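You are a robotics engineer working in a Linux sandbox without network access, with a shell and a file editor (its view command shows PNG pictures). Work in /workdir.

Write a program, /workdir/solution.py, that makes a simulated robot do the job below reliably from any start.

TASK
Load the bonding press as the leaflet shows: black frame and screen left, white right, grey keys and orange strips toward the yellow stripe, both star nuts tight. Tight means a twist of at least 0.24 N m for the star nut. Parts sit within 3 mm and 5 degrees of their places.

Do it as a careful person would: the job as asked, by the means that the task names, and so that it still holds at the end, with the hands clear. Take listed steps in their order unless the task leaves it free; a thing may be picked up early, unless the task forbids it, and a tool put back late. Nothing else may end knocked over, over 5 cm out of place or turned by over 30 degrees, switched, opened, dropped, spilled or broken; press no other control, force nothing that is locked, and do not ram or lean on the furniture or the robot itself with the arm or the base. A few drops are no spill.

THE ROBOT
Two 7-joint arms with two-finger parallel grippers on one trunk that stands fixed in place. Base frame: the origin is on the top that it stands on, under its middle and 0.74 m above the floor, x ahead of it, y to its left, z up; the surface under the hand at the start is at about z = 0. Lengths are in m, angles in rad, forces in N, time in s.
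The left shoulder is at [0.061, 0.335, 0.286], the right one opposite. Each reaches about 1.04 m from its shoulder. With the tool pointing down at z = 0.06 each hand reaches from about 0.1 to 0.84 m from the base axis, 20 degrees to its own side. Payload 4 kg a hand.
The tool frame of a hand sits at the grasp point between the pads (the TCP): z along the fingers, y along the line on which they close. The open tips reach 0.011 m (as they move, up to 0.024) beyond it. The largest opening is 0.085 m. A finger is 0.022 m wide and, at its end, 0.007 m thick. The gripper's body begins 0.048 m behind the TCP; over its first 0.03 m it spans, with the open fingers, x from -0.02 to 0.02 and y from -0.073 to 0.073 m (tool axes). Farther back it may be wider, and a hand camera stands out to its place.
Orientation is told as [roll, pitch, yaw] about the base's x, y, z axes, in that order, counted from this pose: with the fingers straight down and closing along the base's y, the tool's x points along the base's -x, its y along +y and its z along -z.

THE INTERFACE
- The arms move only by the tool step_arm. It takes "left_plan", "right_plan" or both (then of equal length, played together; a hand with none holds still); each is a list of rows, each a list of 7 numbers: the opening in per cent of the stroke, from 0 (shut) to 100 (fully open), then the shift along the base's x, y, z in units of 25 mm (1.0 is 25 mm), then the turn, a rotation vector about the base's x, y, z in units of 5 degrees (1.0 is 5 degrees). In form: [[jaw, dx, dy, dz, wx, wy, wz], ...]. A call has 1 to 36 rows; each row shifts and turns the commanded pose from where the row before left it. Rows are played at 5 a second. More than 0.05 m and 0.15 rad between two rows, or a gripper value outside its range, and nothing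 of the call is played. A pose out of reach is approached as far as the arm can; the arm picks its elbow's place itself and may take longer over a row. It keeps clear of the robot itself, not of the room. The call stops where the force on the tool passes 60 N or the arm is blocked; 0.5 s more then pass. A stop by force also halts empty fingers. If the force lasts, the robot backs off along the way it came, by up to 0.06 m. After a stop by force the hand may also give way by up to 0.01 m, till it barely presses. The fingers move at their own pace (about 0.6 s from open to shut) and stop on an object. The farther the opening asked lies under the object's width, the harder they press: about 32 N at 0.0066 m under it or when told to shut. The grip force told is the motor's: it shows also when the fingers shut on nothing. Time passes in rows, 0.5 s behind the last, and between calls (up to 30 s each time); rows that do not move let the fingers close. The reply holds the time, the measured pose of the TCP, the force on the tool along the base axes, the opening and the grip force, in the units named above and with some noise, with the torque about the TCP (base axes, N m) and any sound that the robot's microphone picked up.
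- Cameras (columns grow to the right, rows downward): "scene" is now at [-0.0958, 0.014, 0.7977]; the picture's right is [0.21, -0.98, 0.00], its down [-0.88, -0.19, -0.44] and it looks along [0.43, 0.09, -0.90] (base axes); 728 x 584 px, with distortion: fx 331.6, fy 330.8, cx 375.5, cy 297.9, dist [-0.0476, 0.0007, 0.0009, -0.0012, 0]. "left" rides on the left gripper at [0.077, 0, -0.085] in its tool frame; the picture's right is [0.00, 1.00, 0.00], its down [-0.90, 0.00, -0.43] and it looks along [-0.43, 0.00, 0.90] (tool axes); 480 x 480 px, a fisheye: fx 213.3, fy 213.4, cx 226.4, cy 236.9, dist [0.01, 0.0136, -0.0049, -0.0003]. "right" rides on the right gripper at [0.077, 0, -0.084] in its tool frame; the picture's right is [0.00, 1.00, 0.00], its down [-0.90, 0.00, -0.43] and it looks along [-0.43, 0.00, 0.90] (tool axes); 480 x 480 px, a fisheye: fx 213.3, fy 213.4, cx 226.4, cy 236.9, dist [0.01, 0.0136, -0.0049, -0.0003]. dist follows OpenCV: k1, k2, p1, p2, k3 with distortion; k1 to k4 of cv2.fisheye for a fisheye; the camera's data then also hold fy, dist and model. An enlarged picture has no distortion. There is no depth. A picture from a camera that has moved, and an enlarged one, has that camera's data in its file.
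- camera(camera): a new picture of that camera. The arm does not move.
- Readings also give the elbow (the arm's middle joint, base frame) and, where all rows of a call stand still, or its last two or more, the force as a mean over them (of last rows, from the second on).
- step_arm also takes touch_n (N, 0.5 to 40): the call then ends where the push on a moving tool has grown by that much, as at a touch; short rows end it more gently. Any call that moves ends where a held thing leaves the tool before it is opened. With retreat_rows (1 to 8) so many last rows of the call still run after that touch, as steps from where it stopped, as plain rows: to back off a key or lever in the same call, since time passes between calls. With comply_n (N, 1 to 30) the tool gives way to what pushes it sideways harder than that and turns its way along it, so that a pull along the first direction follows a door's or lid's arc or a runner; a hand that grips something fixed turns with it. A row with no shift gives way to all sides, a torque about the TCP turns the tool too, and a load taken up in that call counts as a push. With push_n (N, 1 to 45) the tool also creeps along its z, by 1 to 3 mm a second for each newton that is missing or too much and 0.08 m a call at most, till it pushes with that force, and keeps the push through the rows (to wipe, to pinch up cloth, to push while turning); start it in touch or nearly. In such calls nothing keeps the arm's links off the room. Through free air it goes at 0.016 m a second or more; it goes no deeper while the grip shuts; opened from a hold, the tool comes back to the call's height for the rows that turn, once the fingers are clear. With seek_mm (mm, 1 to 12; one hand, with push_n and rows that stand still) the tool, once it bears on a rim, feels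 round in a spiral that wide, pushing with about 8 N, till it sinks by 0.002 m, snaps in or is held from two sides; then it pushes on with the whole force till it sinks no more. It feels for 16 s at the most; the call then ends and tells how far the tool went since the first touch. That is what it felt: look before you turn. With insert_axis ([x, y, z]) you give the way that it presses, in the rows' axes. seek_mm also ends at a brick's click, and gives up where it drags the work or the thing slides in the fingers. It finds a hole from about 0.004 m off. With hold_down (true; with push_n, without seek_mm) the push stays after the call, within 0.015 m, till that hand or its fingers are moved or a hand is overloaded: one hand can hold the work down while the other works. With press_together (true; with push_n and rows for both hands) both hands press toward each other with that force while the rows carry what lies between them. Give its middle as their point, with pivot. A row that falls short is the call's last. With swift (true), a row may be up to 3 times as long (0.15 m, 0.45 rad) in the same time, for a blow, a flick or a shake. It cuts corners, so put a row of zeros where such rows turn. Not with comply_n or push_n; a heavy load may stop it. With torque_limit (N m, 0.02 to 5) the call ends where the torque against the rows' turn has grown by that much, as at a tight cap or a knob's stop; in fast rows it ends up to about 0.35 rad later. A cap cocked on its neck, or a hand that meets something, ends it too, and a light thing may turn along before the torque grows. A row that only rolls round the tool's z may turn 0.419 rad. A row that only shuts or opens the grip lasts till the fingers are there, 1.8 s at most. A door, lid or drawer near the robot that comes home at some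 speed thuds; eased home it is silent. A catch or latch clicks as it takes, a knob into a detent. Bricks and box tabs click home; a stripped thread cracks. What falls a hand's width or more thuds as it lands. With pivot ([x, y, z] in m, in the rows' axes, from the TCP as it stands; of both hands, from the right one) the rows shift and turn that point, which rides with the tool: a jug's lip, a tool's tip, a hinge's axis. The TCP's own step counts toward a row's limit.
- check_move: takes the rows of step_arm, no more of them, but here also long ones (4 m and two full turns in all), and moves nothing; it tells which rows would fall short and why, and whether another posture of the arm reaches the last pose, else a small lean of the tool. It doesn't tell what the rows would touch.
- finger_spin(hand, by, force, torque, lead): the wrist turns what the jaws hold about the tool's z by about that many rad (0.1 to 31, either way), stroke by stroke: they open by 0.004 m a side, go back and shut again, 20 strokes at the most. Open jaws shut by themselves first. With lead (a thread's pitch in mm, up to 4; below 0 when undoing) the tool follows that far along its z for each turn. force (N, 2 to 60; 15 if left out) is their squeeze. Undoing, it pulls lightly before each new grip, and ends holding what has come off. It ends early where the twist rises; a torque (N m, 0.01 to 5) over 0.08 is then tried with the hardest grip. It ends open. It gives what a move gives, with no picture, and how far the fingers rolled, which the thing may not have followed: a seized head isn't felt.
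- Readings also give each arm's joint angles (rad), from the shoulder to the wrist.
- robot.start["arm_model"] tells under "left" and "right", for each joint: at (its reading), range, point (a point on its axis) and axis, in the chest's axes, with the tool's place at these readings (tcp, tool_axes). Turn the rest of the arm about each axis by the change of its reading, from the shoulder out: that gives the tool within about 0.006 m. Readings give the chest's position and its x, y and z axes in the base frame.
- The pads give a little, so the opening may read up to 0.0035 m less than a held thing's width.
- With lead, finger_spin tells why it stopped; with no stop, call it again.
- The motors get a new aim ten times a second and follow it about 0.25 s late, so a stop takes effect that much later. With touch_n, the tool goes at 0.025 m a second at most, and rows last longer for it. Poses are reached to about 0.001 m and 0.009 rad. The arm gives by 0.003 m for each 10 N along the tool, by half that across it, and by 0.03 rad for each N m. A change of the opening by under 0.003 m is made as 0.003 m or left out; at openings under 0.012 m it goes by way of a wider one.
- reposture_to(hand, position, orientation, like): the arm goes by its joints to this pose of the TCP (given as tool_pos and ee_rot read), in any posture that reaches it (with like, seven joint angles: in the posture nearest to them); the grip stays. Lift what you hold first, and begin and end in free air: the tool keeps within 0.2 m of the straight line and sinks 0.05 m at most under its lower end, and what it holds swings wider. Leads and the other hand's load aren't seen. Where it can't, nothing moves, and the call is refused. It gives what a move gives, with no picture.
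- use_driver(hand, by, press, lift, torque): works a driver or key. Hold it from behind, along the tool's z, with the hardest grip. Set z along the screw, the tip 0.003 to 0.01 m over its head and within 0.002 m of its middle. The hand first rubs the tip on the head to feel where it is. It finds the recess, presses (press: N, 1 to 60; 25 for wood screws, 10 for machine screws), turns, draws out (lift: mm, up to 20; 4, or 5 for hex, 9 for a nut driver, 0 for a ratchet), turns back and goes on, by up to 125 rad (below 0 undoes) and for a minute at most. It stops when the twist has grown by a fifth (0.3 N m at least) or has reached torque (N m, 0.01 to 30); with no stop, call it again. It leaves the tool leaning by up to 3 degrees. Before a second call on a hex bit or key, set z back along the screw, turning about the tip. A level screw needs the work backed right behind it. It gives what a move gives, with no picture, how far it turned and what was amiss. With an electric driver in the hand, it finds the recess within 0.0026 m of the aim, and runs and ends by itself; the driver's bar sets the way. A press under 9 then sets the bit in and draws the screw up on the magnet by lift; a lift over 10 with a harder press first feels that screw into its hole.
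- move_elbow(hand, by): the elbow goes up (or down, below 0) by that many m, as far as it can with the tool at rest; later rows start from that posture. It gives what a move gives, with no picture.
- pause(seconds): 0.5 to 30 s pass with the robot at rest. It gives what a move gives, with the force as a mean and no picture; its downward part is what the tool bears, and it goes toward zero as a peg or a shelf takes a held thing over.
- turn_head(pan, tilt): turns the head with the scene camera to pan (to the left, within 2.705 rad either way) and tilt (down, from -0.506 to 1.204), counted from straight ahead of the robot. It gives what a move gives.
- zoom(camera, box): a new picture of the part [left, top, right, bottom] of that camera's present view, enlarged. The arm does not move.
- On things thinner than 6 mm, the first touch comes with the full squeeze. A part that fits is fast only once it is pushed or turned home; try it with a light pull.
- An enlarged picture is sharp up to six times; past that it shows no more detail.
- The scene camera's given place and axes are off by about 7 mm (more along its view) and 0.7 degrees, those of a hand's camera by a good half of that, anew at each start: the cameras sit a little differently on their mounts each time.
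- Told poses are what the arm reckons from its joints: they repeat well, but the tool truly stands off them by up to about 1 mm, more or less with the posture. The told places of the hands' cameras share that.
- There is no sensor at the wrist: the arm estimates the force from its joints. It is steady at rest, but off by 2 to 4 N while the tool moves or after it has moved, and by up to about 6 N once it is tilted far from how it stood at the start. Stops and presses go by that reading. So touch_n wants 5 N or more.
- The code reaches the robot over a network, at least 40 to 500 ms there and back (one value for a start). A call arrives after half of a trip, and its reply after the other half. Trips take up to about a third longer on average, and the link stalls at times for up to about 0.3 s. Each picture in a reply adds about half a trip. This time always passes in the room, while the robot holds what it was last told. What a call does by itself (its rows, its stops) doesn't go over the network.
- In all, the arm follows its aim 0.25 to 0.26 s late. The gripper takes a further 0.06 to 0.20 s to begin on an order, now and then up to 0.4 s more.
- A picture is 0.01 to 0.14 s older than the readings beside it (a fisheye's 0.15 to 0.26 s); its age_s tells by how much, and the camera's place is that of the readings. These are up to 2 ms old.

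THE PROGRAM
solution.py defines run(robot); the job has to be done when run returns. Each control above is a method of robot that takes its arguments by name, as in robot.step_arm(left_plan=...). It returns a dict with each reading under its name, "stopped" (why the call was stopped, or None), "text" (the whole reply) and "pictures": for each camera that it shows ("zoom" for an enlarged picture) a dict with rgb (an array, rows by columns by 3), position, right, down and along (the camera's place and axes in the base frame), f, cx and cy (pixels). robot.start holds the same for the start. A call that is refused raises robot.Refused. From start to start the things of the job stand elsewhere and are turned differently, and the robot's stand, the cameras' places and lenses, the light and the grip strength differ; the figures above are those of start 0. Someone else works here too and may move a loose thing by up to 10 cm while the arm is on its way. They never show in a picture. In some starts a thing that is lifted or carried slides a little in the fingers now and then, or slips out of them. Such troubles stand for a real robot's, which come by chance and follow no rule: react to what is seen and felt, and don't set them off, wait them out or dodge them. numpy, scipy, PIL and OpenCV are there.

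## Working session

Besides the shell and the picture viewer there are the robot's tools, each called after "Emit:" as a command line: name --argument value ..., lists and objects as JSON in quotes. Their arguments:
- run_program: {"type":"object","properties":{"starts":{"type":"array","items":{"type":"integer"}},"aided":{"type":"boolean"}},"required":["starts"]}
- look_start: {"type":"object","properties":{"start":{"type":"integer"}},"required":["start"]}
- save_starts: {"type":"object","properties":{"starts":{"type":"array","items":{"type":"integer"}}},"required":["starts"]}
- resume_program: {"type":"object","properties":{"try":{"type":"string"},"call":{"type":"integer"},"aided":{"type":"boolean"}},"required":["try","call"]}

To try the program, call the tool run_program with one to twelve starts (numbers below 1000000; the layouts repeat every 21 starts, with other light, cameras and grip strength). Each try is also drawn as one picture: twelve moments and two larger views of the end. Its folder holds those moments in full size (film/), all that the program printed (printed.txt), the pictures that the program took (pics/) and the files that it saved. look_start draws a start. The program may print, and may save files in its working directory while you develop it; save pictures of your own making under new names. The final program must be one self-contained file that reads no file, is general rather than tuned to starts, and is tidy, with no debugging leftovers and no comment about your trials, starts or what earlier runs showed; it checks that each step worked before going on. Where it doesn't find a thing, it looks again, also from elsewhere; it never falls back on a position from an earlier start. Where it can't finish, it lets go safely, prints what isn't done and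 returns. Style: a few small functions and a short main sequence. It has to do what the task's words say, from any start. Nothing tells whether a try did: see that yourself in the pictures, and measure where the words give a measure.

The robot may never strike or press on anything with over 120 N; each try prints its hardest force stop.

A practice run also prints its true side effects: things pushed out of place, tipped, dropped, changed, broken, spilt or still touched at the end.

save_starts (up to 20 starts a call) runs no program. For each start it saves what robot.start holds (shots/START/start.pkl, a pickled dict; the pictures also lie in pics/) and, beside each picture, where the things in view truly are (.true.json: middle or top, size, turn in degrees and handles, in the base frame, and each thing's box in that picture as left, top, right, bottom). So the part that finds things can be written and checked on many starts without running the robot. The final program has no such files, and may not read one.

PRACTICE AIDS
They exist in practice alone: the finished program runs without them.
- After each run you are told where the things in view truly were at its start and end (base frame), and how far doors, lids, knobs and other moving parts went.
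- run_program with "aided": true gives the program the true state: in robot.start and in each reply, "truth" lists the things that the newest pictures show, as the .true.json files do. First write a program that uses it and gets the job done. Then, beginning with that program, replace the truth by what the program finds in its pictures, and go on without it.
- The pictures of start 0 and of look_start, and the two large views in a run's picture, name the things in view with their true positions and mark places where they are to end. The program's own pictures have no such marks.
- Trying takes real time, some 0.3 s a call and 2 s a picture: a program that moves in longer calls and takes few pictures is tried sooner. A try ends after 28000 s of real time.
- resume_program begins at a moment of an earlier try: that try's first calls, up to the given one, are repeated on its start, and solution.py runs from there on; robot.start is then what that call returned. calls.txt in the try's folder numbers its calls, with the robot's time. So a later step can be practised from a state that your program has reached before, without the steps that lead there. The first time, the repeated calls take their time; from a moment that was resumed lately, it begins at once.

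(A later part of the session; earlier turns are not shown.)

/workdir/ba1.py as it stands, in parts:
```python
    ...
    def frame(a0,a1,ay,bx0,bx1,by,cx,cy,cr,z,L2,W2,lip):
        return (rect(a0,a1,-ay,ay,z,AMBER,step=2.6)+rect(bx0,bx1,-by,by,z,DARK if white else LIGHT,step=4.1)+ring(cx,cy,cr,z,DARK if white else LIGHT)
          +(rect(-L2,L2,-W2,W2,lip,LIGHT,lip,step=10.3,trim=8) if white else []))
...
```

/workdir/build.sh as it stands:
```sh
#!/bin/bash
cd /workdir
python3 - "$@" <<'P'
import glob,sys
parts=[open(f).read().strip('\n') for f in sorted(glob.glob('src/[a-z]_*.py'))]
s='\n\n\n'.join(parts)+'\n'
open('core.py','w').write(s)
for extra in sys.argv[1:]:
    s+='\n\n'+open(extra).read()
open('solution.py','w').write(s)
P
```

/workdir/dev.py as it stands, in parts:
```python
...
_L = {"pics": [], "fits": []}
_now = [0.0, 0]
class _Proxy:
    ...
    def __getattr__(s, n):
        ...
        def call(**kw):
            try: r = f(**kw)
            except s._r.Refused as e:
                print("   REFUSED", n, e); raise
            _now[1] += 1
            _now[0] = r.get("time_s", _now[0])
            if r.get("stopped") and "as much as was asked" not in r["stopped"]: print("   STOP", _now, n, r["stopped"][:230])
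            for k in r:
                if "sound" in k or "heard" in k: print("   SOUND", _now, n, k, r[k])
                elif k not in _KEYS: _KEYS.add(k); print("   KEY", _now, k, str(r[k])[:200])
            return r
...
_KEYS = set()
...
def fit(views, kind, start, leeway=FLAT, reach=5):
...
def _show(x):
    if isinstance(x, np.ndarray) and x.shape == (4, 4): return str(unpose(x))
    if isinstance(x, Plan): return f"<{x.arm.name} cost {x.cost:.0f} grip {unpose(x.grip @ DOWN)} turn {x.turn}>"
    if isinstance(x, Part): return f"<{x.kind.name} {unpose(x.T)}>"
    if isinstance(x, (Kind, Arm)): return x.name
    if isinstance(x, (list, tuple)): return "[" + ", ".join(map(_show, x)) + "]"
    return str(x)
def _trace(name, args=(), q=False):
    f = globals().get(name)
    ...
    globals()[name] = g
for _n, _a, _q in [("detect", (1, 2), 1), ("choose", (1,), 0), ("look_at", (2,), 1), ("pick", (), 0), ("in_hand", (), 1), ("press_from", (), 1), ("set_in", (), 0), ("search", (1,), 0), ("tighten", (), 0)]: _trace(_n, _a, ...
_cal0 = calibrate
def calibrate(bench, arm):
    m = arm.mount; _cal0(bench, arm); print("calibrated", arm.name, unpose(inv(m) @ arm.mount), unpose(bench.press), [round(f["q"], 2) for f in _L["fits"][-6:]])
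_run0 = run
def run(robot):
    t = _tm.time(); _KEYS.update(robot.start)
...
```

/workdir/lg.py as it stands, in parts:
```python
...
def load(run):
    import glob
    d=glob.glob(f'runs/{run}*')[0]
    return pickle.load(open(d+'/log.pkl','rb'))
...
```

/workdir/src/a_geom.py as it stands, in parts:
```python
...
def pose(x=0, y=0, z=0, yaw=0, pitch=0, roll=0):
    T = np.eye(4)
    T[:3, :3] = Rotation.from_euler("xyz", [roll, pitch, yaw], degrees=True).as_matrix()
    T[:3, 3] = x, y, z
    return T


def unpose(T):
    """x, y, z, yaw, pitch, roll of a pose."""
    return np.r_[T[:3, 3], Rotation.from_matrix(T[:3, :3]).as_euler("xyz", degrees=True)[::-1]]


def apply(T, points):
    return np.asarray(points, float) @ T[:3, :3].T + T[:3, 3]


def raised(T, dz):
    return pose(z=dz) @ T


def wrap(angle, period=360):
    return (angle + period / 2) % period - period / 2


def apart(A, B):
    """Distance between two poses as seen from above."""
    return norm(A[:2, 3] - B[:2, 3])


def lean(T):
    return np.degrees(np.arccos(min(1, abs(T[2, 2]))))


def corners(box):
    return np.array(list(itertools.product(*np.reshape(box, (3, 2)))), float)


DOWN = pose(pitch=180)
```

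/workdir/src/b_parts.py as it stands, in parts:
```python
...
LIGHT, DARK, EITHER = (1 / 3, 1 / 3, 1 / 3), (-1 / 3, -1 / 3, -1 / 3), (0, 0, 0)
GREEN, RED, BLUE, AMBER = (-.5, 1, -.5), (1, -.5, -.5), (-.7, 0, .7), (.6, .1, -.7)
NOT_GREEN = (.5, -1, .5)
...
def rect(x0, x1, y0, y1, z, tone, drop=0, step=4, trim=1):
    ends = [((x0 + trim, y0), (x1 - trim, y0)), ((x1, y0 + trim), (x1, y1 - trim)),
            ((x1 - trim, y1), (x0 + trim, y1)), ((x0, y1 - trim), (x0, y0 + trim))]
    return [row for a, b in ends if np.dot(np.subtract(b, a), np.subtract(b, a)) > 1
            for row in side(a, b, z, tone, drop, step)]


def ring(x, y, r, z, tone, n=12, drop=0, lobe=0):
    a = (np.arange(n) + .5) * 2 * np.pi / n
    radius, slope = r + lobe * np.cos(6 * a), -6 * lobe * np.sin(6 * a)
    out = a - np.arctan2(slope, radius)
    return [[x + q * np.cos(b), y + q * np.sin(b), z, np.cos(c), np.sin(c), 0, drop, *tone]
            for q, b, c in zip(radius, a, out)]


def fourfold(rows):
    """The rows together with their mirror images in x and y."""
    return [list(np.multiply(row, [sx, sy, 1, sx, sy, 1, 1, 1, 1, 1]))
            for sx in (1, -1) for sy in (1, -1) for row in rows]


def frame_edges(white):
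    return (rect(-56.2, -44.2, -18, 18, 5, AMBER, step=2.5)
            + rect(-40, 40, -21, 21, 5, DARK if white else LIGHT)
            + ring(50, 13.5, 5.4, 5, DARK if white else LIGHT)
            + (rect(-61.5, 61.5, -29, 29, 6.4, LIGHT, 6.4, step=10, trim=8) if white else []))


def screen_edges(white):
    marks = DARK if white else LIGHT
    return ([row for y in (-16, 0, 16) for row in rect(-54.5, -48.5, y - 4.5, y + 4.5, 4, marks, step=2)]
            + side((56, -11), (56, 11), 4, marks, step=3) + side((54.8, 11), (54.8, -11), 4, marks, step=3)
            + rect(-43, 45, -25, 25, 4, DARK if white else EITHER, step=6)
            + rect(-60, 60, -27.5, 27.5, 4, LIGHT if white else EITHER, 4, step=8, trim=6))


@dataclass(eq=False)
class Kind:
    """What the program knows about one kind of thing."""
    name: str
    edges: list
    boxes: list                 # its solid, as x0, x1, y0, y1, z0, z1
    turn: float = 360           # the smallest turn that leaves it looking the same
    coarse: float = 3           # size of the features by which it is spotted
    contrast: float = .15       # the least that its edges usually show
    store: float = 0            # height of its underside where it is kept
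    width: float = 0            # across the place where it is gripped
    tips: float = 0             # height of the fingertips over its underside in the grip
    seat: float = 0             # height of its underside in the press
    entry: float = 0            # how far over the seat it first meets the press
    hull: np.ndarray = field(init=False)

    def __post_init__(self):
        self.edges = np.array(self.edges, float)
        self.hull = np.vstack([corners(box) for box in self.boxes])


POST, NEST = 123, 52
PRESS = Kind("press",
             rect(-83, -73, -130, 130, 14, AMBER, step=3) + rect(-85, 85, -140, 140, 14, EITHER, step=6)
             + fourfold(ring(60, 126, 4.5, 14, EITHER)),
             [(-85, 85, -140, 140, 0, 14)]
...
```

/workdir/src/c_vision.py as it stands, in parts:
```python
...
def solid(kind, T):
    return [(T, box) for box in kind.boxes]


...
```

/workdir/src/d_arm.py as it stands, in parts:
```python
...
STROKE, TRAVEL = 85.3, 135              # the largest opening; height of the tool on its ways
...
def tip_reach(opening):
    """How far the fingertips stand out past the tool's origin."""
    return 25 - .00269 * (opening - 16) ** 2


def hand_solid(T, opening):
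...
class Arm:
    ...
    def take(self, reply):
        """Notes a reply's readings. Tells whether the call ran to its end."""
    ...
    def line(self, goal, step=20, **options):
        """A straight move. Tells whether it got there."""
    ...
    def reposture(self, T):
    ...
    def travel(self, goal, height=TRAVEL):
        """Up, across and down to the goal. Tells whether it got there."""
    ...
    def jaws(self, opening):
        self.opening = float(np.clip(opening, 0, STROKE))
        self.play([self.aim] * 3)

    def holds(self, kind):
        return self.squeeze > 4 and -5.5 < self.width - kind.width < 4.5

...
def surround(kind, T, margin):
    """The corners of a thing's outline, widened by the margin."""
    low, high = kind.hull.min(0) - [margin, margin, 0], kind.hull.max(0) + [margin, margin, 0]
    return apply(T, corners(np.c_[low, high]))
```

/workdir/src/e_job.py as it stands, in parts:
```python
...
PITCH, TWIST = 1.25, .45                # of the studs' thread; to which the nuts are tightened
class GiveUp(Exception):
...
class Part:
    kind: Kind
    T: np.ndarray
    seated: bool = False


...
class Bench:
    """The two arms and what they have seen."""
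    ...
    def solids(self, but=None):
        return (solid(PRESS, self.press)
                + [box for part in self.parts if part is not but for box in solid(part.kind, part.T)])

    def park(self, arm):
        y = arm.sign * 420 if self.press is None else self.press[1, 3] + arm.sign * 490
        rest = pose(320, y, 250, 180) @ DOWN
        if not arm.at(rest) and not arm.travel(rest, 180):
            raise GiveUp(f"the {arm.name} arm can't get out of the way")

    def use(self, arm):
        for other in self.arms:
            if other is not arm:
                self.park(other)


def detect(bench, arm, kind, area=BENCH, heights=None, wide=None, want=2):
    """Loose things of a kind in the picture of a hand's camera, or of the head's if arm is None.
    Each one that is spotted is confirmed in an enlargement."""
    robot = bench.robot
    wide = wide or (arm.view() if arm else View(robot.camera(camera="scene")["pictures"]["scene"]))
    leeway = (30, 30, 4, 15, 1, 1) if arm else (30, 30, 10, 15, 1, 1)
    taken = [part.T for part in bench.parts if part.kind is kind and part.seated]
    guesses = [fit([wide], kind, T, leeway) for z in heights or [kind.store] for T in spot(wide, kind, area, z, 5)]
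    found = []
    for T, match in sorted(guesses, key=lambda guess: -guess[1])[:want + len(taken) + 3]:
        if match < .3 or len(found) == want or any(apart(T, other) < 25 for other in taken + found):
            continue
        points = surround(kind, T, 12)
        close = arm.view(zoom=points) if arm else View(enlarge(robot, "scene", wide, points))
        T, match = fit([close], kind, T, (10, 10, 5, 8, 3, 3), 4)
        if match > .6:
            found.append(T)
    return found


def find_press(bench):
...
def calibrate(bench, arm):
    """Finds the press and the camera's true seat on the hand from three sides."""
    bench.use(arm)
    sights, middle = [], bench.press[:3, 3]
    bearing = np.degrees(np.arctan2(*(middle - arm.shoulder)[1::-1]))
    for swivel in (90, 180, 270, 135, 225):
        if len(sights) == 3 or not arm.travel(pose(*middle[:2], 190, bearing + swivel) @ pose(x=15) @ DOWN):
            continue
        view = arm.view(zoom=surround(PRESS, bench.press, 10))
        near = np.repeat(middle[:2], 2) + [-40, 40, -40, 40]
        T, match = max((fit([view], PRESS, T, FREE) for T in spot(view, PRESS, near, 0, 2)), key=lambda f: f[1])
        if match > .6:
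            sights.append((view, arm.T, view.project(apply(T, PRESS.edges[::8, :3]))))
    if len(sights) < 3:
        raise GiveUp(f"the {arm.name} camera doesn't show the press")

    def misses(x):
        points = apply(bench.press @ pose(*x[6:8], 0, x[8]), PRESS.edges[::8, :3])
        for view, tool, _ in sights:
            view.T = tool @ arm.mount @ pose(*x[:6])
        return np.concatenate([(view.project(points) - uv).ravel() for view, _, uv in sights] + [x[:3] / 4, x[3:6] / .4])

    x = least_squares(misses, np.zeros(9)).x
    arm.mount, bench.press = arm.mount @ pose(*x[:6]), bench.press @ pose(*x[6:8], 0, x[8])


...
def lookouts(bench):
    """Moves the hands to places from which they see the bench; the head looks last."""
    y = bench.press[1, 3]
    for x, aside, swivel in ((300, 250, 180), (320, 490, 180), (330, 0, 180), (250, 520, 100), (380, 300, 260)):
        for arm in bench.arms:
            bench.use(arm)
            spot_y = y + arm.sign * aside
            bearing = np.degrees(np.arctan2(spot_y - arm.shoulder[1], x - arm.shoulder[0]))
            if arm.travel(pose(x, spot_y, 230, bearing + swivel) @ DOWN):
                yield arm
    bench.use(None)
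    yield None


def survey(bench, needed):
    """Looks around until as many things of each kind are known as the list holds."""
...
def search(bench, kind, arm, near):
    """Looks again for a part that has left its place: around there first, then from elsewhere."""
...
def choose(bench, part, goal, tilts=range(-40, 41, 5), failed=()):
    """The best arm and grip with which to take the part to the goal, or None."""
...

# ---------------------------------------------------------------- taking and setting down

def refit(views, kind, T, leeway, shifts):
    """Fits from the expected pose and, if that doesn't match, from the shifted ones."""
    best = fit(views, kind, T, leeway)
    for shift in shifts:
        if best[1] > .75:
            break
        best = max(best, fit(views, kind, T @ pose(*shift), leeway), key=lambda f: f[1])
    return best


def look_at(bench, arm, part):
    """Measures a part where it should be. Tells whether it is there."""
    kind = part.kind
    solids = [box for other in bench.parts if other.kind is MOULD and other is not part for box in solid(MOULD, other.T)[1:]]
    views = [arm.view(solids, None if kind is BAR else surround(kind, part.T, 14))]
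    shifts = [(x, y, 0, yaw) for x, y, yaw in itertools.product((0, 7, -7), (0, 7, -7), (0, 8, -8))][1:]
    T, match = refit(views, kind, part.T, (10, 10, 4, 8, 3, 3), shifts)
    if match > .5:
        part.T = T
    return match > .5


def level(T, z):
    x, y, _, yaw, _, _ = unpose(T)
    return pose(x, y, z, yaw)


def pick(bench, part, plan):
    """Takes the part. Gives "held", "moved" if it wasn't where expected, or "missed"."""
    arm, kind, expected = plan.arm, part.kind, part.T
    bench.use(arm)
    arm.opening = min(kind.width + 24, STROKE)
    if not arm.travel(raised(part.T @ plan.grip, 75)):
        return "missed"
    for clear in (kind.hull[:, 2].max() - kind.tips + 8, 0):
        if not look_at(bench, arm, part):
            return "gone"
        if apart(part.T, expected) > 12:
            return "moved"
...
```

View /workdir/view/a.png

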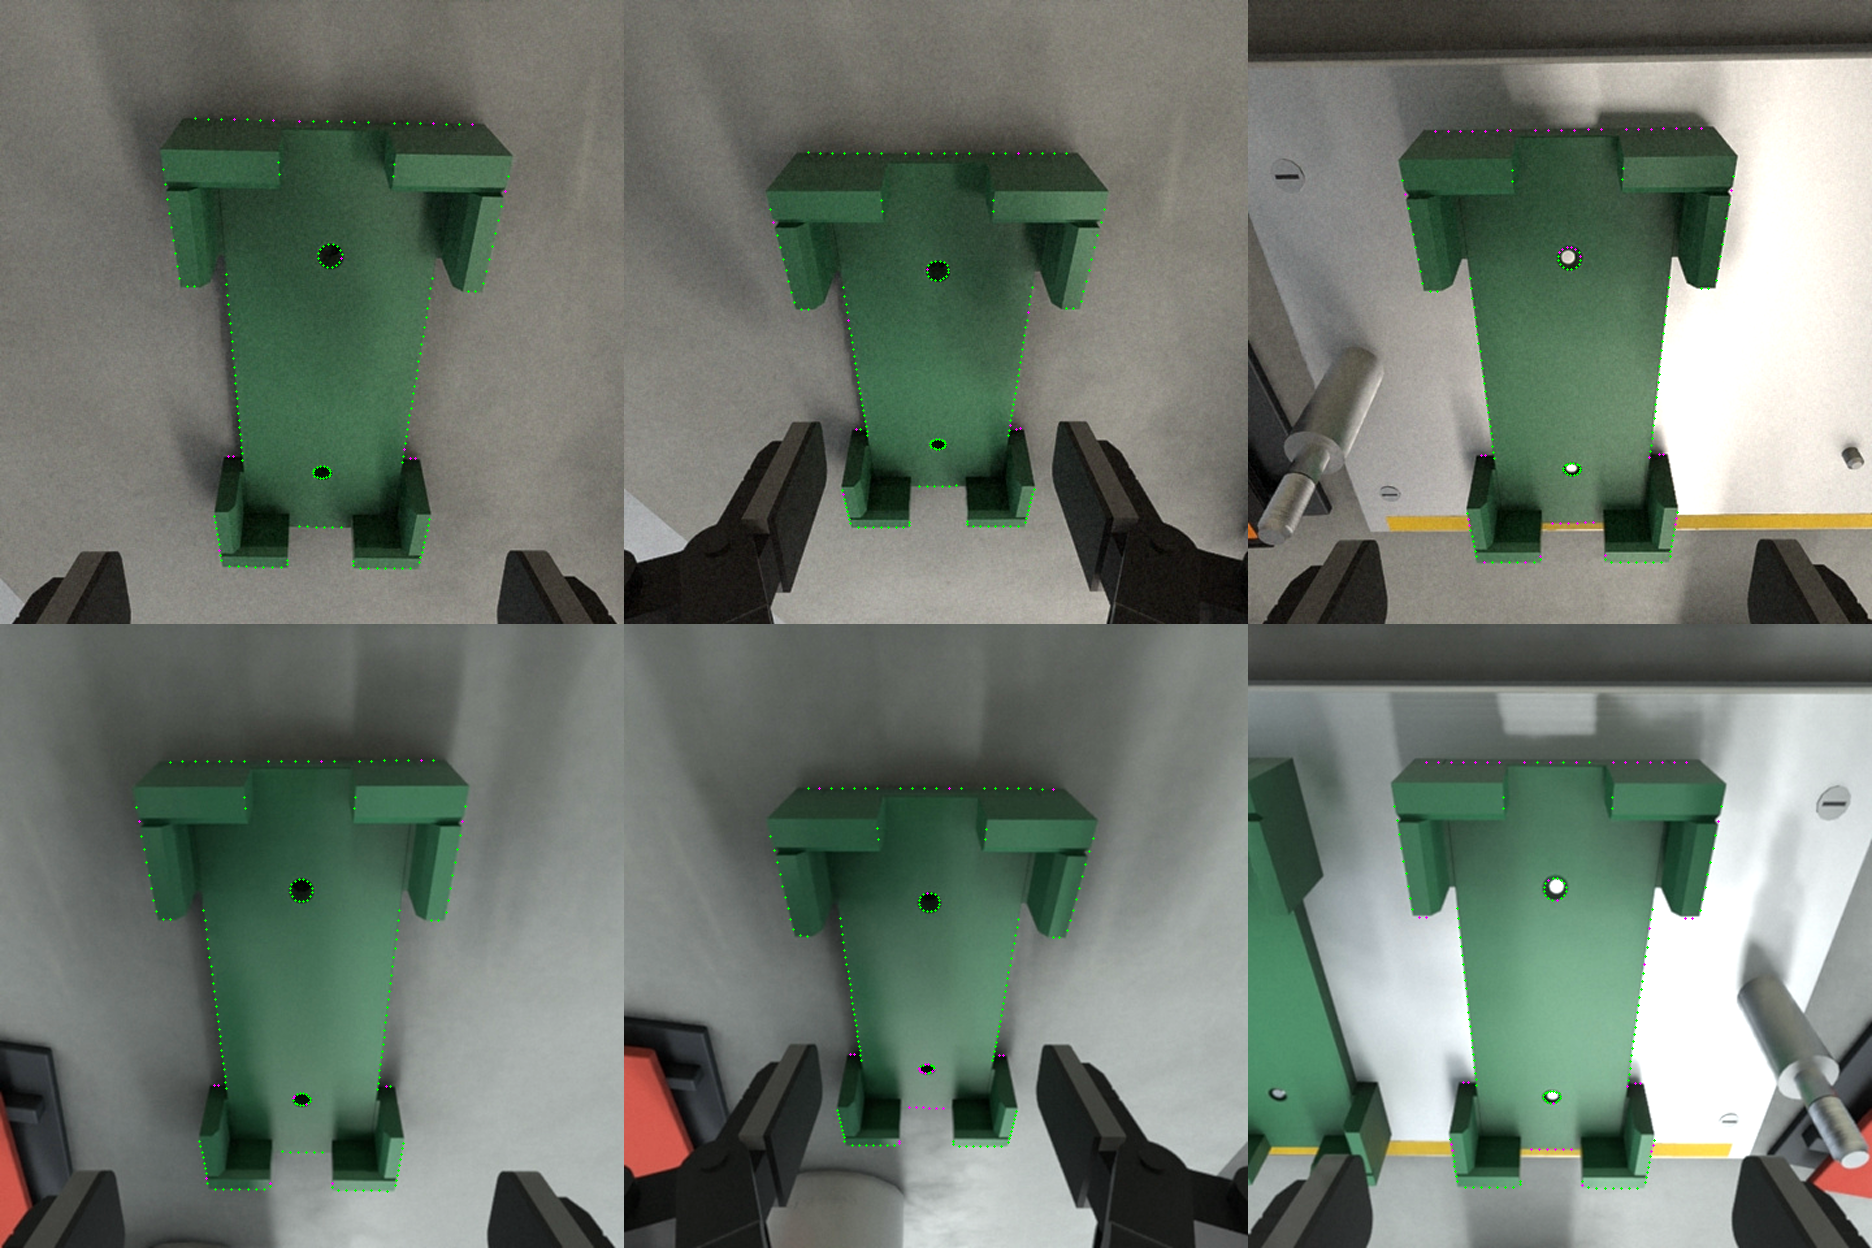

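```bash
cd /workdir && python3 - <<'E'
import re
p='src/b_parts.py'; s=open(p).read()
s=s[:s.index('def frame_edges')]+'''def frame_edges(white):
    marks = DARK if white else LIGHT
    return (rect(-56.6, -44.4, -18.2, 18.2, 5, AMBER, step=2.5) + rect(-40.5, 40.5, -21.25, 21.25, 5, marks)
            + ring(50.5, 13.1, 5.5, 5, marks)
            + (rect(-61.9, 61.9, -29.35, 29.35, 6.4, LIGHT, 6.4, step=10, trim=8) if white else []))


def screen_edges(white):
    marks = DARK if white else LIGHT
    return ([row for y in (-16, 0, 16) for row in rect(-54.6, -48.55, y - 4.55, y + 4.55, 4.2, marks, step=2)]
            + side((56, -11), (56, 11), 4.2, marks, step=2) + side((54.55, 11), (54.55, -11), 4.2, marks, step=2)
            + rect(-43, 45, -25, 25, 4.2, DARK if white else EITHER, step=6 if white else 12)
            + rect(-60, 60, -27.5, 27.5, 4, LIGHT if white else EITHER, 4, step=8 if white else 16, trim=6))


@dataclass(eq=False)
class Kind:
    """What the program knows about one kind of thing."""
    name: str
    edges: list
    boxes: list                 # its solid, as x0, x1, y0, y1, z0, z1
    turn: float = 360           # the smallest turn that leaves it looking the same
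    coarse: float = 3           # size of the features by which it is spotted
    contrast: float = .15       # the least that its edges usually show
    store: float = 0            # height of its underside where it is kept
    width: float = 0            # across the place where it is gripped
    pinch: float = 8            # how far under that width the jaws are sent
    tips: float = 0             # height of the fingertips over its underside in the grip
    seat: float = 0             # height of its underside in the press
    entry: float = 0            # how far over the seat it first meets the press
    hull: np.ndarray = field(init=False)

    def __post_init__(self):
        self.edges = np.array(self.edges, float)
        self.hull = np.vstack([corners(box) for box in self.boxes])


PLATE, POST, NEST = 16, 123, 52         # the press: height of its plate, y of its posts and of its moulds
PRESS = Kind("press",
             rect(-83, -73, -130, 130, PLATE, AMBER, step=3) + rect(-85, 85, -140, 140, PLATE, EITHER, step=6)
             + fourfold(ring(60, 126, 4.5, PLATE, EITHER)),
             [(-85, 85, -140, 140, 0, PLATE)]
             + [(-r, r, y - r, y + r, 0, top) for y in (POST, -POST) for r, top in ((8, 57), (4, 87))])
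MOULD = Kind("mould",
             fourfold(side((36, 28.1), (0, 28.1), 8.2, GREEN, 8.2) + side((70.1, 0), (70.1, 10), 8.2, GREEN, 8.2)
                      + side((69, 36.1), (41, 36.1), 27.6, GREEN, 27.6, 3) + side((70.1, 13), (70.1, 35), 27.6, GREEN, 27.6, 3)
                      + side((40.2, 35.5), (40.2, 32), 27.6, GREEN, 27.6))
             + ring(40.1, 0, 3.2, 8.2, NOT_GREEN) + ring(-40.1, 0, 3.2, 8.2, NOT_GREEN),
             [(-70, 70, -28, 28, 0, 8)]
             + [(*sorted((sx * x, sx * 70)), *sorted((sy * y, sy * 36)), 0, 27.5)
                for sx in (1, -1) for sy in (1, -1) for x, y in ((40.3, 30), (62.5, 12))],
             turn=180, coarse=4, contrast=.07, width=56, tips=2, seat=PLATE, entry=6)
BLACK_FRAME, WHITE_FRAME = (
    Kind(name + " frame", frame_edges(name == "white"), [(-61.5, 61.5, -29, 29, 0, 5)], coarse=2, contrast=.18,
         store=14, width=58, tips=-2, seat=24, entry=20) for name in ("black", "white"))
BLACK_SCREEN, WHITE_SCREEN = (
    Kind(name + " screen", screen_edges(name == "white"), [(-60, 60, -27.5, 27.5, 0, 4)], coarse=1.5, contrast=.12,
         store=14, width=55, pinch=4, tips=0, seat=29, entry=15) for name in ("black", "white"))
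PAD = Kind("pad", rect(-61, 61, -28.5, 28.5, 5, RED, 5, step=3, trim=2), [(-61, 61, -28.5, 28.5, 0, 5)],
           turn=180, contrast=.25, store=14, width=57, pinch=4, tips=-.5, seat=33, entry=11)
BLOCK = Kind("block", rect(-61, 61, -28.5, 28.5, 6, BLUE, 6, step=3, trim=2),
             [(-61, 61, -28.5, 28.5, 0, 6), (-20, 20, -12, 12, 6, 20)],
             turn=180, width=24, tips=9, seat=38, entry=6)
BAR = Kind("bar",
           rect(-137, 137, -12, 12, 12, EITHER, step=6) + rect(-137, 137, -12, 12, 12, DARK, 12, step=6)
           + ring(POST, 0, 5.2, 12, DARK, 20) + ring(-POST, 0, 5.2, 12, DARK, 20),
           [(-137, 137, -12, 12, 0, 12)], turn=180, width=24, tips=3, seat=58, entry=29)
NUT = Kind("nut", ring(0, 0, 16.5, 18.3, DARK, 72, drop=10, lobe=2) + ring(0, 0, 4.3, 19, DARK, 20),
           [(-16, 16, -16, 16, 0, 19)], turn=60, contrast=.25, width=33, tips=7, seat=70, entry=17)
'''
open(p,'w').write(s)
p='src/d_arm.py'; s=open(p).read()
s=s.replace("return 25 - .00269 * (opening - 16) ** 2","return 24.2 - .00272 * (opening - 16) ** 2")
open(p,'w').write(s)

p='src/e_job.py'; s=open(p).read()
s=s[:s.index('# ---------------------------------------------------------------- taking and setting down')]
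s+='''# ---------------------------------------------------------------- taking and setting down

SNUG = (2, 2, .7, 1, .2, .2)            # leeway of a thing that is known to sit in its place


def refit(views, kind, T, leeway, shifts):
    """Fits from the expected pose and, if that doesn't match, from the shifted ones."""
    best = fit(views, kind, T, leeway)
    for shift in shifts:
        if best[1] > .65:
            break
        other = fit(views, kind, T @ pose(*shift), leeway)
        best = other if other[1] > best[1] + .08 else best
    return best


def look_at(bench, arm, part, leeway=(10, 10, 1.5, 8, 1, 1)):
    """Measures a part where it should be. Gives the picture, or None if the part isn't there."""
    kind = part.kind
    walls = [box for other in bench.parts if other.kind is MOULD and other is not part for box in solid(MOULD, other.T)[1:]]
    view = arm.view(walls, None if kind is BAR else surround(kind, part.T, 18))
    shifts = [(x, y, 0, yaw) for x, y, yaw in itertools.product((0, 7, -7), (0, 7, -7), (0, 8, -8))][1:]
    T, match = refit([view], kind, part.T, leeway, shifts)
    if match < .5:
        return None
    part.T = T
    return view


def level(T, z):
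    x, y, _, yaw, _, _ = unpose(T)
    return pose(x, y, z, yaw)


def pick(bench, part, plan):
    """Takes the part. Gives "held", "moved" or "gone" if it wasn't where expected, or "missed"."""
    arm, kind, expected = plan.arm, part.kind, part.T
    bench.use(arm)
    arm.opening = min(kind.width + 24, STROKE)
    if not arm.travel(raised(part.T @ plan.grip, 75)):
        return "missed"
    for clear in (kind.hull[:, 2].max() - kind.tips + 8, 0):
        if not look_at(bench, arm, part):
            return "gone"
        if apart(part.T, expected) > 12:
            return "moved"
        rest = min((0, kind.store, kind.seat), key=lambda z: abs(z - part.T[2, 3]))
        if abs(part.T[2, 3] - rest) < 2 and lean(part.T) < 2:
            part.T = level(part.T, (rest + part.T[2, 3]) / 2)
        goal = part.T @ plan.grip
        if clear:
            arm.opening = kind.width + 10
            if not arm.line(raised(goal, clear), 4, touch_n=8):
                return "missed"
    arm.line(raised(goal, arm.aim[2, 3] - goal[2, 3] - 2))
    arm.line(goal, 1.5, touch_n=7)
    if arm.T[2, 3] - goal[2, 3] > 2:
        return "missed"
    arm.jaws(kind.width - kind.pinch)
    if not arm.holds(kind):
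        arm.jaws(kind.width + 10)
        return "missed"
    return "held"


def in_hand(arm, kind, held):
    """Measures how the part lies in the fingers. Gives its pose in the tool's frame, and the picture."""
    views = [arm.view(zoom=surround(kind, arm.T @ held, 16))] + ([arm.view()] if kind is BAR else [])
    shifts = [(x, 0, z, 0, pitch) for x, z, pitch in itertools.product((0, 6, -6), (0, -4), (0, 6, -6, 14, -14))][1:]
    T, match = refit(views, kind, arm.T @ held, (8, .7, 2, 4 if kind is NUT else .7, 4, .7), shifts)
    return inv(arm.T) @ T if match > .45 else held, views[-1]


def sight(bench, arm, base, view):
    """The press or a mould as this arm sees it from where it is now."""
    view = arm.view() if base.kind is PRESS else view
    view.solids = bench.solids(but=base) + hand_solid(arm.T, arm.width)
    T, match = fit([view], base.kind, base.T, SNUG, 2.5)
    return T if match > .35 else base.T


def set_in(bench, arm, part, base, place):
    """Carries the held part over its place, given in the base's frame, and lowers it until it
    bears. Tells whether it went down as far as it should."""
    kind, held = part.kind, inv(arm.T) @ part.T
    if not arm.travel(raised(base.T @ place @ inv(held), kind.entry + 22), 100 + arm.T[2, 3] - part.T[2, 3]):
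        return False
    for nudge in ((0, 0), (0, 0), (1, 0), (-1, 0), (0, 1), (0, -1)):
        for clear in (5, 2):
            if not arm.holds(kind):
                return False
            held, view = in_hand(arm, kind, held)
            part.T = arm.T @ held
            goal = sight(bench, arm, base, view) @ place @ pose(*nudge) @ inv(held)
            arm.line(raised(goal, kind.entry + clear), 5)
        arm.line(raised(goal, kind.entry - 6 if kind is NUT else -2), 1, touch_n=9)
        short = arm.T[2, 3] - goal[2, 3]
        print(kind.name, "stops", round(short, 1), "mm over its seat")
        part.T = arm.T @ held
        if short < (kind.entry + 2 if kind is NUT else 3):
            return True
        arm.line(raised(goal, kind.entry + 8), 5)
    return False


def let_go(arm, kind):
    arm.jaws(kind.width + 6)
    arm.line(raised(arm.aim, 25), 5)
    arm.opening = min(kind.width + 24, STROKE)
    arm.line(raised(arm.aim, 35))


def tighten(arm):
    for _ in range(6):
        reply = arm.robot.finger_spin(hand=arm.name, by=31, force=15, torque=TWIST, lead=PITCH)
        arm.take(reply)
        print(reply["text"])
        if reply["stopped"]:
            return True
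    return False


def seat_of(bench, kind, side):
    """The thing by which a part's place is found, and the place in that thing's frame."""
    if kind is BAR:
        return bench.press, pose(z=kind.seat, yaw=90)
    if kind in (MOULD, NUT):
        return bench.press, pose(0, side * (POST if kind is NUT else NEST), kind.seat)
    under = [part for part in bench.parts if part.side == side]
    mould = next(part for part in under if part.kind is MOULD)
    frames = [part.offset for part in under if part.kind in (BLACK_FRAME, WHITE_FRAME)]
    return mould, level(frames[0] if kind in (BLACK_SCREEN, WHITE_SCREEN) else pose(), kind.seat - PLATE)


def sits(bench, arm, part, base, place, view):
    """Whether a part that has just been seen lies in its place."""
    turn = unpose(inv(base.T @ place) @ part.T)[3]
    part.T = part.T @ pose(yaw=wrap(turn, part.kind.turn) - turn)
    part.offset = inv(sight(bench, arm, base, view)) @ part.T
    off = unpose(inv(place) @ part.offset)
    print(part.kind.name, "lies", off.round(2))
    return norm(off[:2]) < 2.2 and abs(off[2]) < 2.5 and (part.kind is NUT or norm(off[3:]) < 3)


def install(bench, kind, side):
    """Brings one part to its place on the left (1) or right (-1) side of the press."""
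    base, place = seat_of(bench, kind, side)
    loose = [part for part in bench.parts if part.kind is kind and part.side is None]
    part = max(loose, key=lambda part: side * part.T[1, 3]) if loose else search(bench, kind, None, None)
    failed = []
    for _ in range(8):
        plan = choose(bench, part, base.T @ place, [0] if kind is NUT else range(-40, 41, 5), failed)
        if plan is None:
            raise GiveUp(f"no arm reaches the {kind.name}")
        arm = plan.arm
        outcome = pick(bench, part, plan)
        if outcome == "held":
            down = set_in(bench, arm, part, base, place @ pose(yaw=plan.turn))
            if down and kind is NUT:
                tighten(arm)
                part.T = base.T @ place @ pose(yaw=unpose(inv(base.T) @ arm.T @ inv(plan.grip))[3])
            let_go(arm, kind)
            view = look_at(bench, arm, part)
            if view and sits(bench, arm, part, base, place, view):
                part.side = side
                return
            outcome = "astray" if view else "gone"
        if outcome == "gone":
            bench.parts.remove(part)
            part = search(bench, kind, arm, part.T)
        elif outcome == "missed":
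            failed.append(plan)
    raise GiveUp(f"the {kind.name} can't be brought to its place")


STEPS = [(MOULD, 1), (MOULD, -1), (BLACK_FRAME, 1), (WHITE_FRAME, -1), (BLACK_SCREEN, 1), (WHITE_SCREEN, -1),
         (PAD, 1), (PAD, -1), (BLOCK, 1), (BLOCK, -1), (BAR, 0), (NUT, 1), (NUT, -1)]


def prepare(bench):
    for arm in bench.arms:
        arm.line(pose(min(arm.T[0, 3], 400), arm.T[1, 3], 340) @ DOWN)
        arm.reposture(pose(320, arm.sign * 420, 300, 180) @ DOWN)
    bench.press = Part(PRESS, find_press(bench))
    for arm in bench.arms:
        calibrate(bench, arm)
    survey(bench, [kind for kind, _ in STEPS])


def run(robot):
    bench = Bench(robot)
    prepare(bench)
    for kind, side in STEPS:
        install(bench, kind, side)
    bench.use(None)
'''
s=s.replace("    seated: bool = False\n","    side: int = None            # once it sits in the press: 1 left, -1 right, 0 across\n    offset: np.ndarray = None   # and its pose in the frame of the press or mould\n")
s=s.replace('''        return (solid(PRESS, self.press)
                + [box for part in self.parts if part is not but for box in solid(part.kind, part.T)])''','''        return [box for part in [self.press, *self.parts] if part is not but for box in solid(part.kind, part.T)]''')
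s=s.replace("self.press[1, 3]","self.press.T[1, 3]").replace("bench.press[1, 3]","bench.press.T[1, 3]").replace("bench.press[:3, 3]","bench.press.T[:3, 3]")
s=s.replace("surround(PRESS, bench.press, 10)","surround(PRESS, bench.press.T, 10)").replace("apply(bench.press @ pose","apply(bench.press.T @ pose")
s=s.replace("arm.mount, bench.press = arm.mount @ pose(*x[:6]), bench.press @ pose(*x[6:8], 0, x[8])","arm.mount, bench.press.T = arm.mount @ pose(*x[:6]), bench.press.T @ pose(*x[6:8], 0, x[8])")
s=s.replace("if part.kind is kind and part.seated]","if part.kind is kind and part.side is not None]")
open(p,'w').write(s)

s=open('dev.py').read()
s=s.replace('elif k not in _KEYS: _KEYS.add(k); print("   KEY", _now, k, str(r[k])[:200])','')
s=s.replace('("in_hand", (), 1), ("press_from", (), 1)','("in_hand", (), 1), ("sight", (2,), 1)')
s=s.replace('    return str(x)\n','    if isinstance(x, View): return "view"\n    return str(x)\n')
s=s.replace('unpose(bench.press), [round(f["q"], 2)','unpose(bench.press.T), [round(float(f["q"]), 2)')
s=s.replace('_run0 = run\n','''_jaws0 = Arm.jaws
def _jaws(s, o):
    _jaws0(s, o); print(f"      jaws {o:.0f}: width {s.width:.1f} squeeze {s.squeeze:.1f} z {s.T[2,3]:.1f} F", s.reply[s.name + "_wrist_force"])
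Arm.jaws = _jaws
_L["states"] = {}
_inst0 = install
def install(bench, kind, side):
    _L["states"][_now[1]] = dict(step=STEPS.index((kind, side)), press=bench.press.T, mounts=[a.mount for a in bench.arms], aims=[a.aim for a in bench.arms], openings=[a.opening for a in bench.arms],
        parts=[{**vars(p), "kind": p.kind.name} for p in bench.parts], start={k: bench.robot.start[k] for k in ("arm_model", "pictures")},
        extra={k: v for k, v in vars(bench).items() if k not in ("robot", "arms", "press", "parts", "fixed")})
    print("==", kind.name, side, "at call", _now)
    _inst0(bench, kind, side)
def _restore(robot, run, call):
    import glob
    st = _pk.load(open(glob.glob(f"/workdir/runs/{run}*/log.pkl")[0], "rb"))["states"][call]
    robot.start = {**robot.start, **st["start"]}
    _now[1] = call
    bench = Bench(robot); kinds = {k.name: k for k, _ in STEPS}
    bench.press = Part(PRESS, st["press"]); bench.parts = [Part(**{**p, "kind": kinds[p["kind"]]}) for p in st["parts"]]
    vars(bench).update(st["extra"])
    for a, m, aim, o in zip(bench.arms, st["mounts"], st["aims"], st["openings"]): a.mount, a.aim, a.opening = m, aim, o
    return bench, st["step"]
_run0 = run
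''')
open('dev.py','w').write(s)
E
grep -n "bench.press\|self.press" src/e_job.py | grep -v "press\.T"; ./build.sh dev.py && python3 -c "import solution" && cat > show.sh <<'E'
#!/bin/bash
# show.sh run [pattern]
for d in runs/$1*; do echo "### $d"; grep -v '^$' $d/printed.txt | grep -E "${2:-.}" | cut -c1-${3:-230}; done
E
chmod +x show.sh
```

```text
32:        self.press, self.parts = None, []
37:        return [box for part in [self.press, *self.parts] if part is not but for box in solid(part.kind, part.T)]
316:        return bench.press, pose(z=kind.seat, yaw=90)
318:        return bench.press, pose(0, side * (POST if kind is NUT else NEST), kind.seat)
374:    bench.press = Part(PRESS, find_press(bench))
```

Emit:
run_program --starts '[15]' --aided true

```text
start 15: the program ran to its end; ended at 1133 s after 586 calls; force stops 1, the hardest at 60 N; side effects: none; picture: runs/007_start15/film.png
truly, at the start (base frame, m): alignment mould middle [0.212, 0.514, 0.014], turned -102.0 degrees; black phone frame middle [0.23, 0.257, 0.017], turned -87.0 degrees; black front screen middle [0.371, 0.358, 0.016], turned 93.0 degrees; silicone pad middle [0.209, -0.162, 0.017], turned -104.0 degrees; pressure block middle [0.374, -0.174, 0.01], turned -89.0 degrees; alignment mould middle [0.251, -0.404, 0.014], turned -94.0 degrees; white phone frame middle [0.225, 0.35, 0.017], turned 93.0 degrees; white front screen middle [0.376, 0.264, 0.016], turned -87.0 degrees; silicone pad middle [0.186, -0.254, 0.017], turned -104.0 degrees; pressure block middle [0.434, -0.295, 0.01], turned -83.0 degrees; bridge bar middle [0.428, 0.037, 0.006], turned -88.0 degrees; star nut middle [0.362, 0.493, 0.01], turned -12.0 degrees; star nut middle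 [0.411, -0.403, 0.01], turned 71.0 degrees; press leaflet middle [0.574, 0.058, 0.133], turned -92.0 degrees; sealed cragfil carton middle [0.621, -0.255, 0.052], turned -89.0 degrees; ribbed screen rest middle [0.297, 0.307, 0.007], turned -87.0 degrees
truly, at the end (base frame, m): alignment mould middle [0.258, 0.102, 0.03], turned -90.0 degrees; black phone frame middle [0.258, 0.103, 0.027], turned -90.0 degrees; black front screen middle [0.258, 0.103, 0.031], turned -90.0 degrees; silicone pad middle [0.259, 0.102, 0.035], turned -90.0 degrees; pressure block middle [0.259, 0.103, 0.047], turned -90.0 degrees; alignment mould middle [0.258, -0.002, 0.03], turned -90.0 degrees; white phone frame middle [0.259, -0.002, 0.027], turned -90.0 degrees; white front screen middle [0.259, -0.002, 0.031], turned -90.0 degrees; silicone pad middle [0.259, -0.002, 0.035], turned -90.0 degrees; pressure block middle [0.259, -0.002, 0.047], turned 90.0 degrees; bridge bar middle [0.258, 0.049, 0.064], turned -90.0 degrees; star nut middle [0.258, 0.172, 0.08], turned -117.0 degrees; star nut middle [0.411, -0.403, 0.01], turned 71.0 degrees; ribbed screen rest middle [0.297, 0.307, 0.007], turned -87.0 degrees; press leaflet middle [0.574, 0.058, 0.133], turned -92.0 degrees; ribbed mat rest middle [0.198, -0.208, 0.007], turned -104.0 degrees
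stopped in row 2 (left hand): the held thing left the tool; the commanded pose is now the measured one
 [579] set_in -> False
      jaws 39: width 38.7 squeeze 0.0 z 130.0 F [-0.6, 0.7, 1.2]
 [584] look_at <nut [258.19 170.33  75.71 -26.9   -0.38  -0.33]> -> view q=0.86/1 #139
 [586] sight <press [257.5  49.6   0.   -0.    0.    0. ]> -> [257.2   49.75  -0.41  -0.1    0.01   0.04] q=0.76/1 #140
nut lies [  0.75  -2.37   6.04 -26.8   -0.41  -0.35]
CRASH Traceback (most recent call last):
  File "solution.py", line 968, in run
    try: _run0(_Proxy(robot))
         ~~~~~^^^^^^^^^^^^^^^
  File "solution.py", line 884, in run
    install(bench, kind, side)
    ~~~~~~~^^^^^^^^^^^^^^^^^^^
  File "solution.py", line 954, in install
    _inst0(bench, kind, side)
    ~~~~~~^^^^^^^^^^^^^^^^^^^
  File "solution.py", line 863, in install
    raise GiveUp(f"the {kind.name} can't be brought to its place")
<run_path>.GiveUp: the nut can't be brought to its place

END [1132.2, 586] real 452 s cpu 24
```

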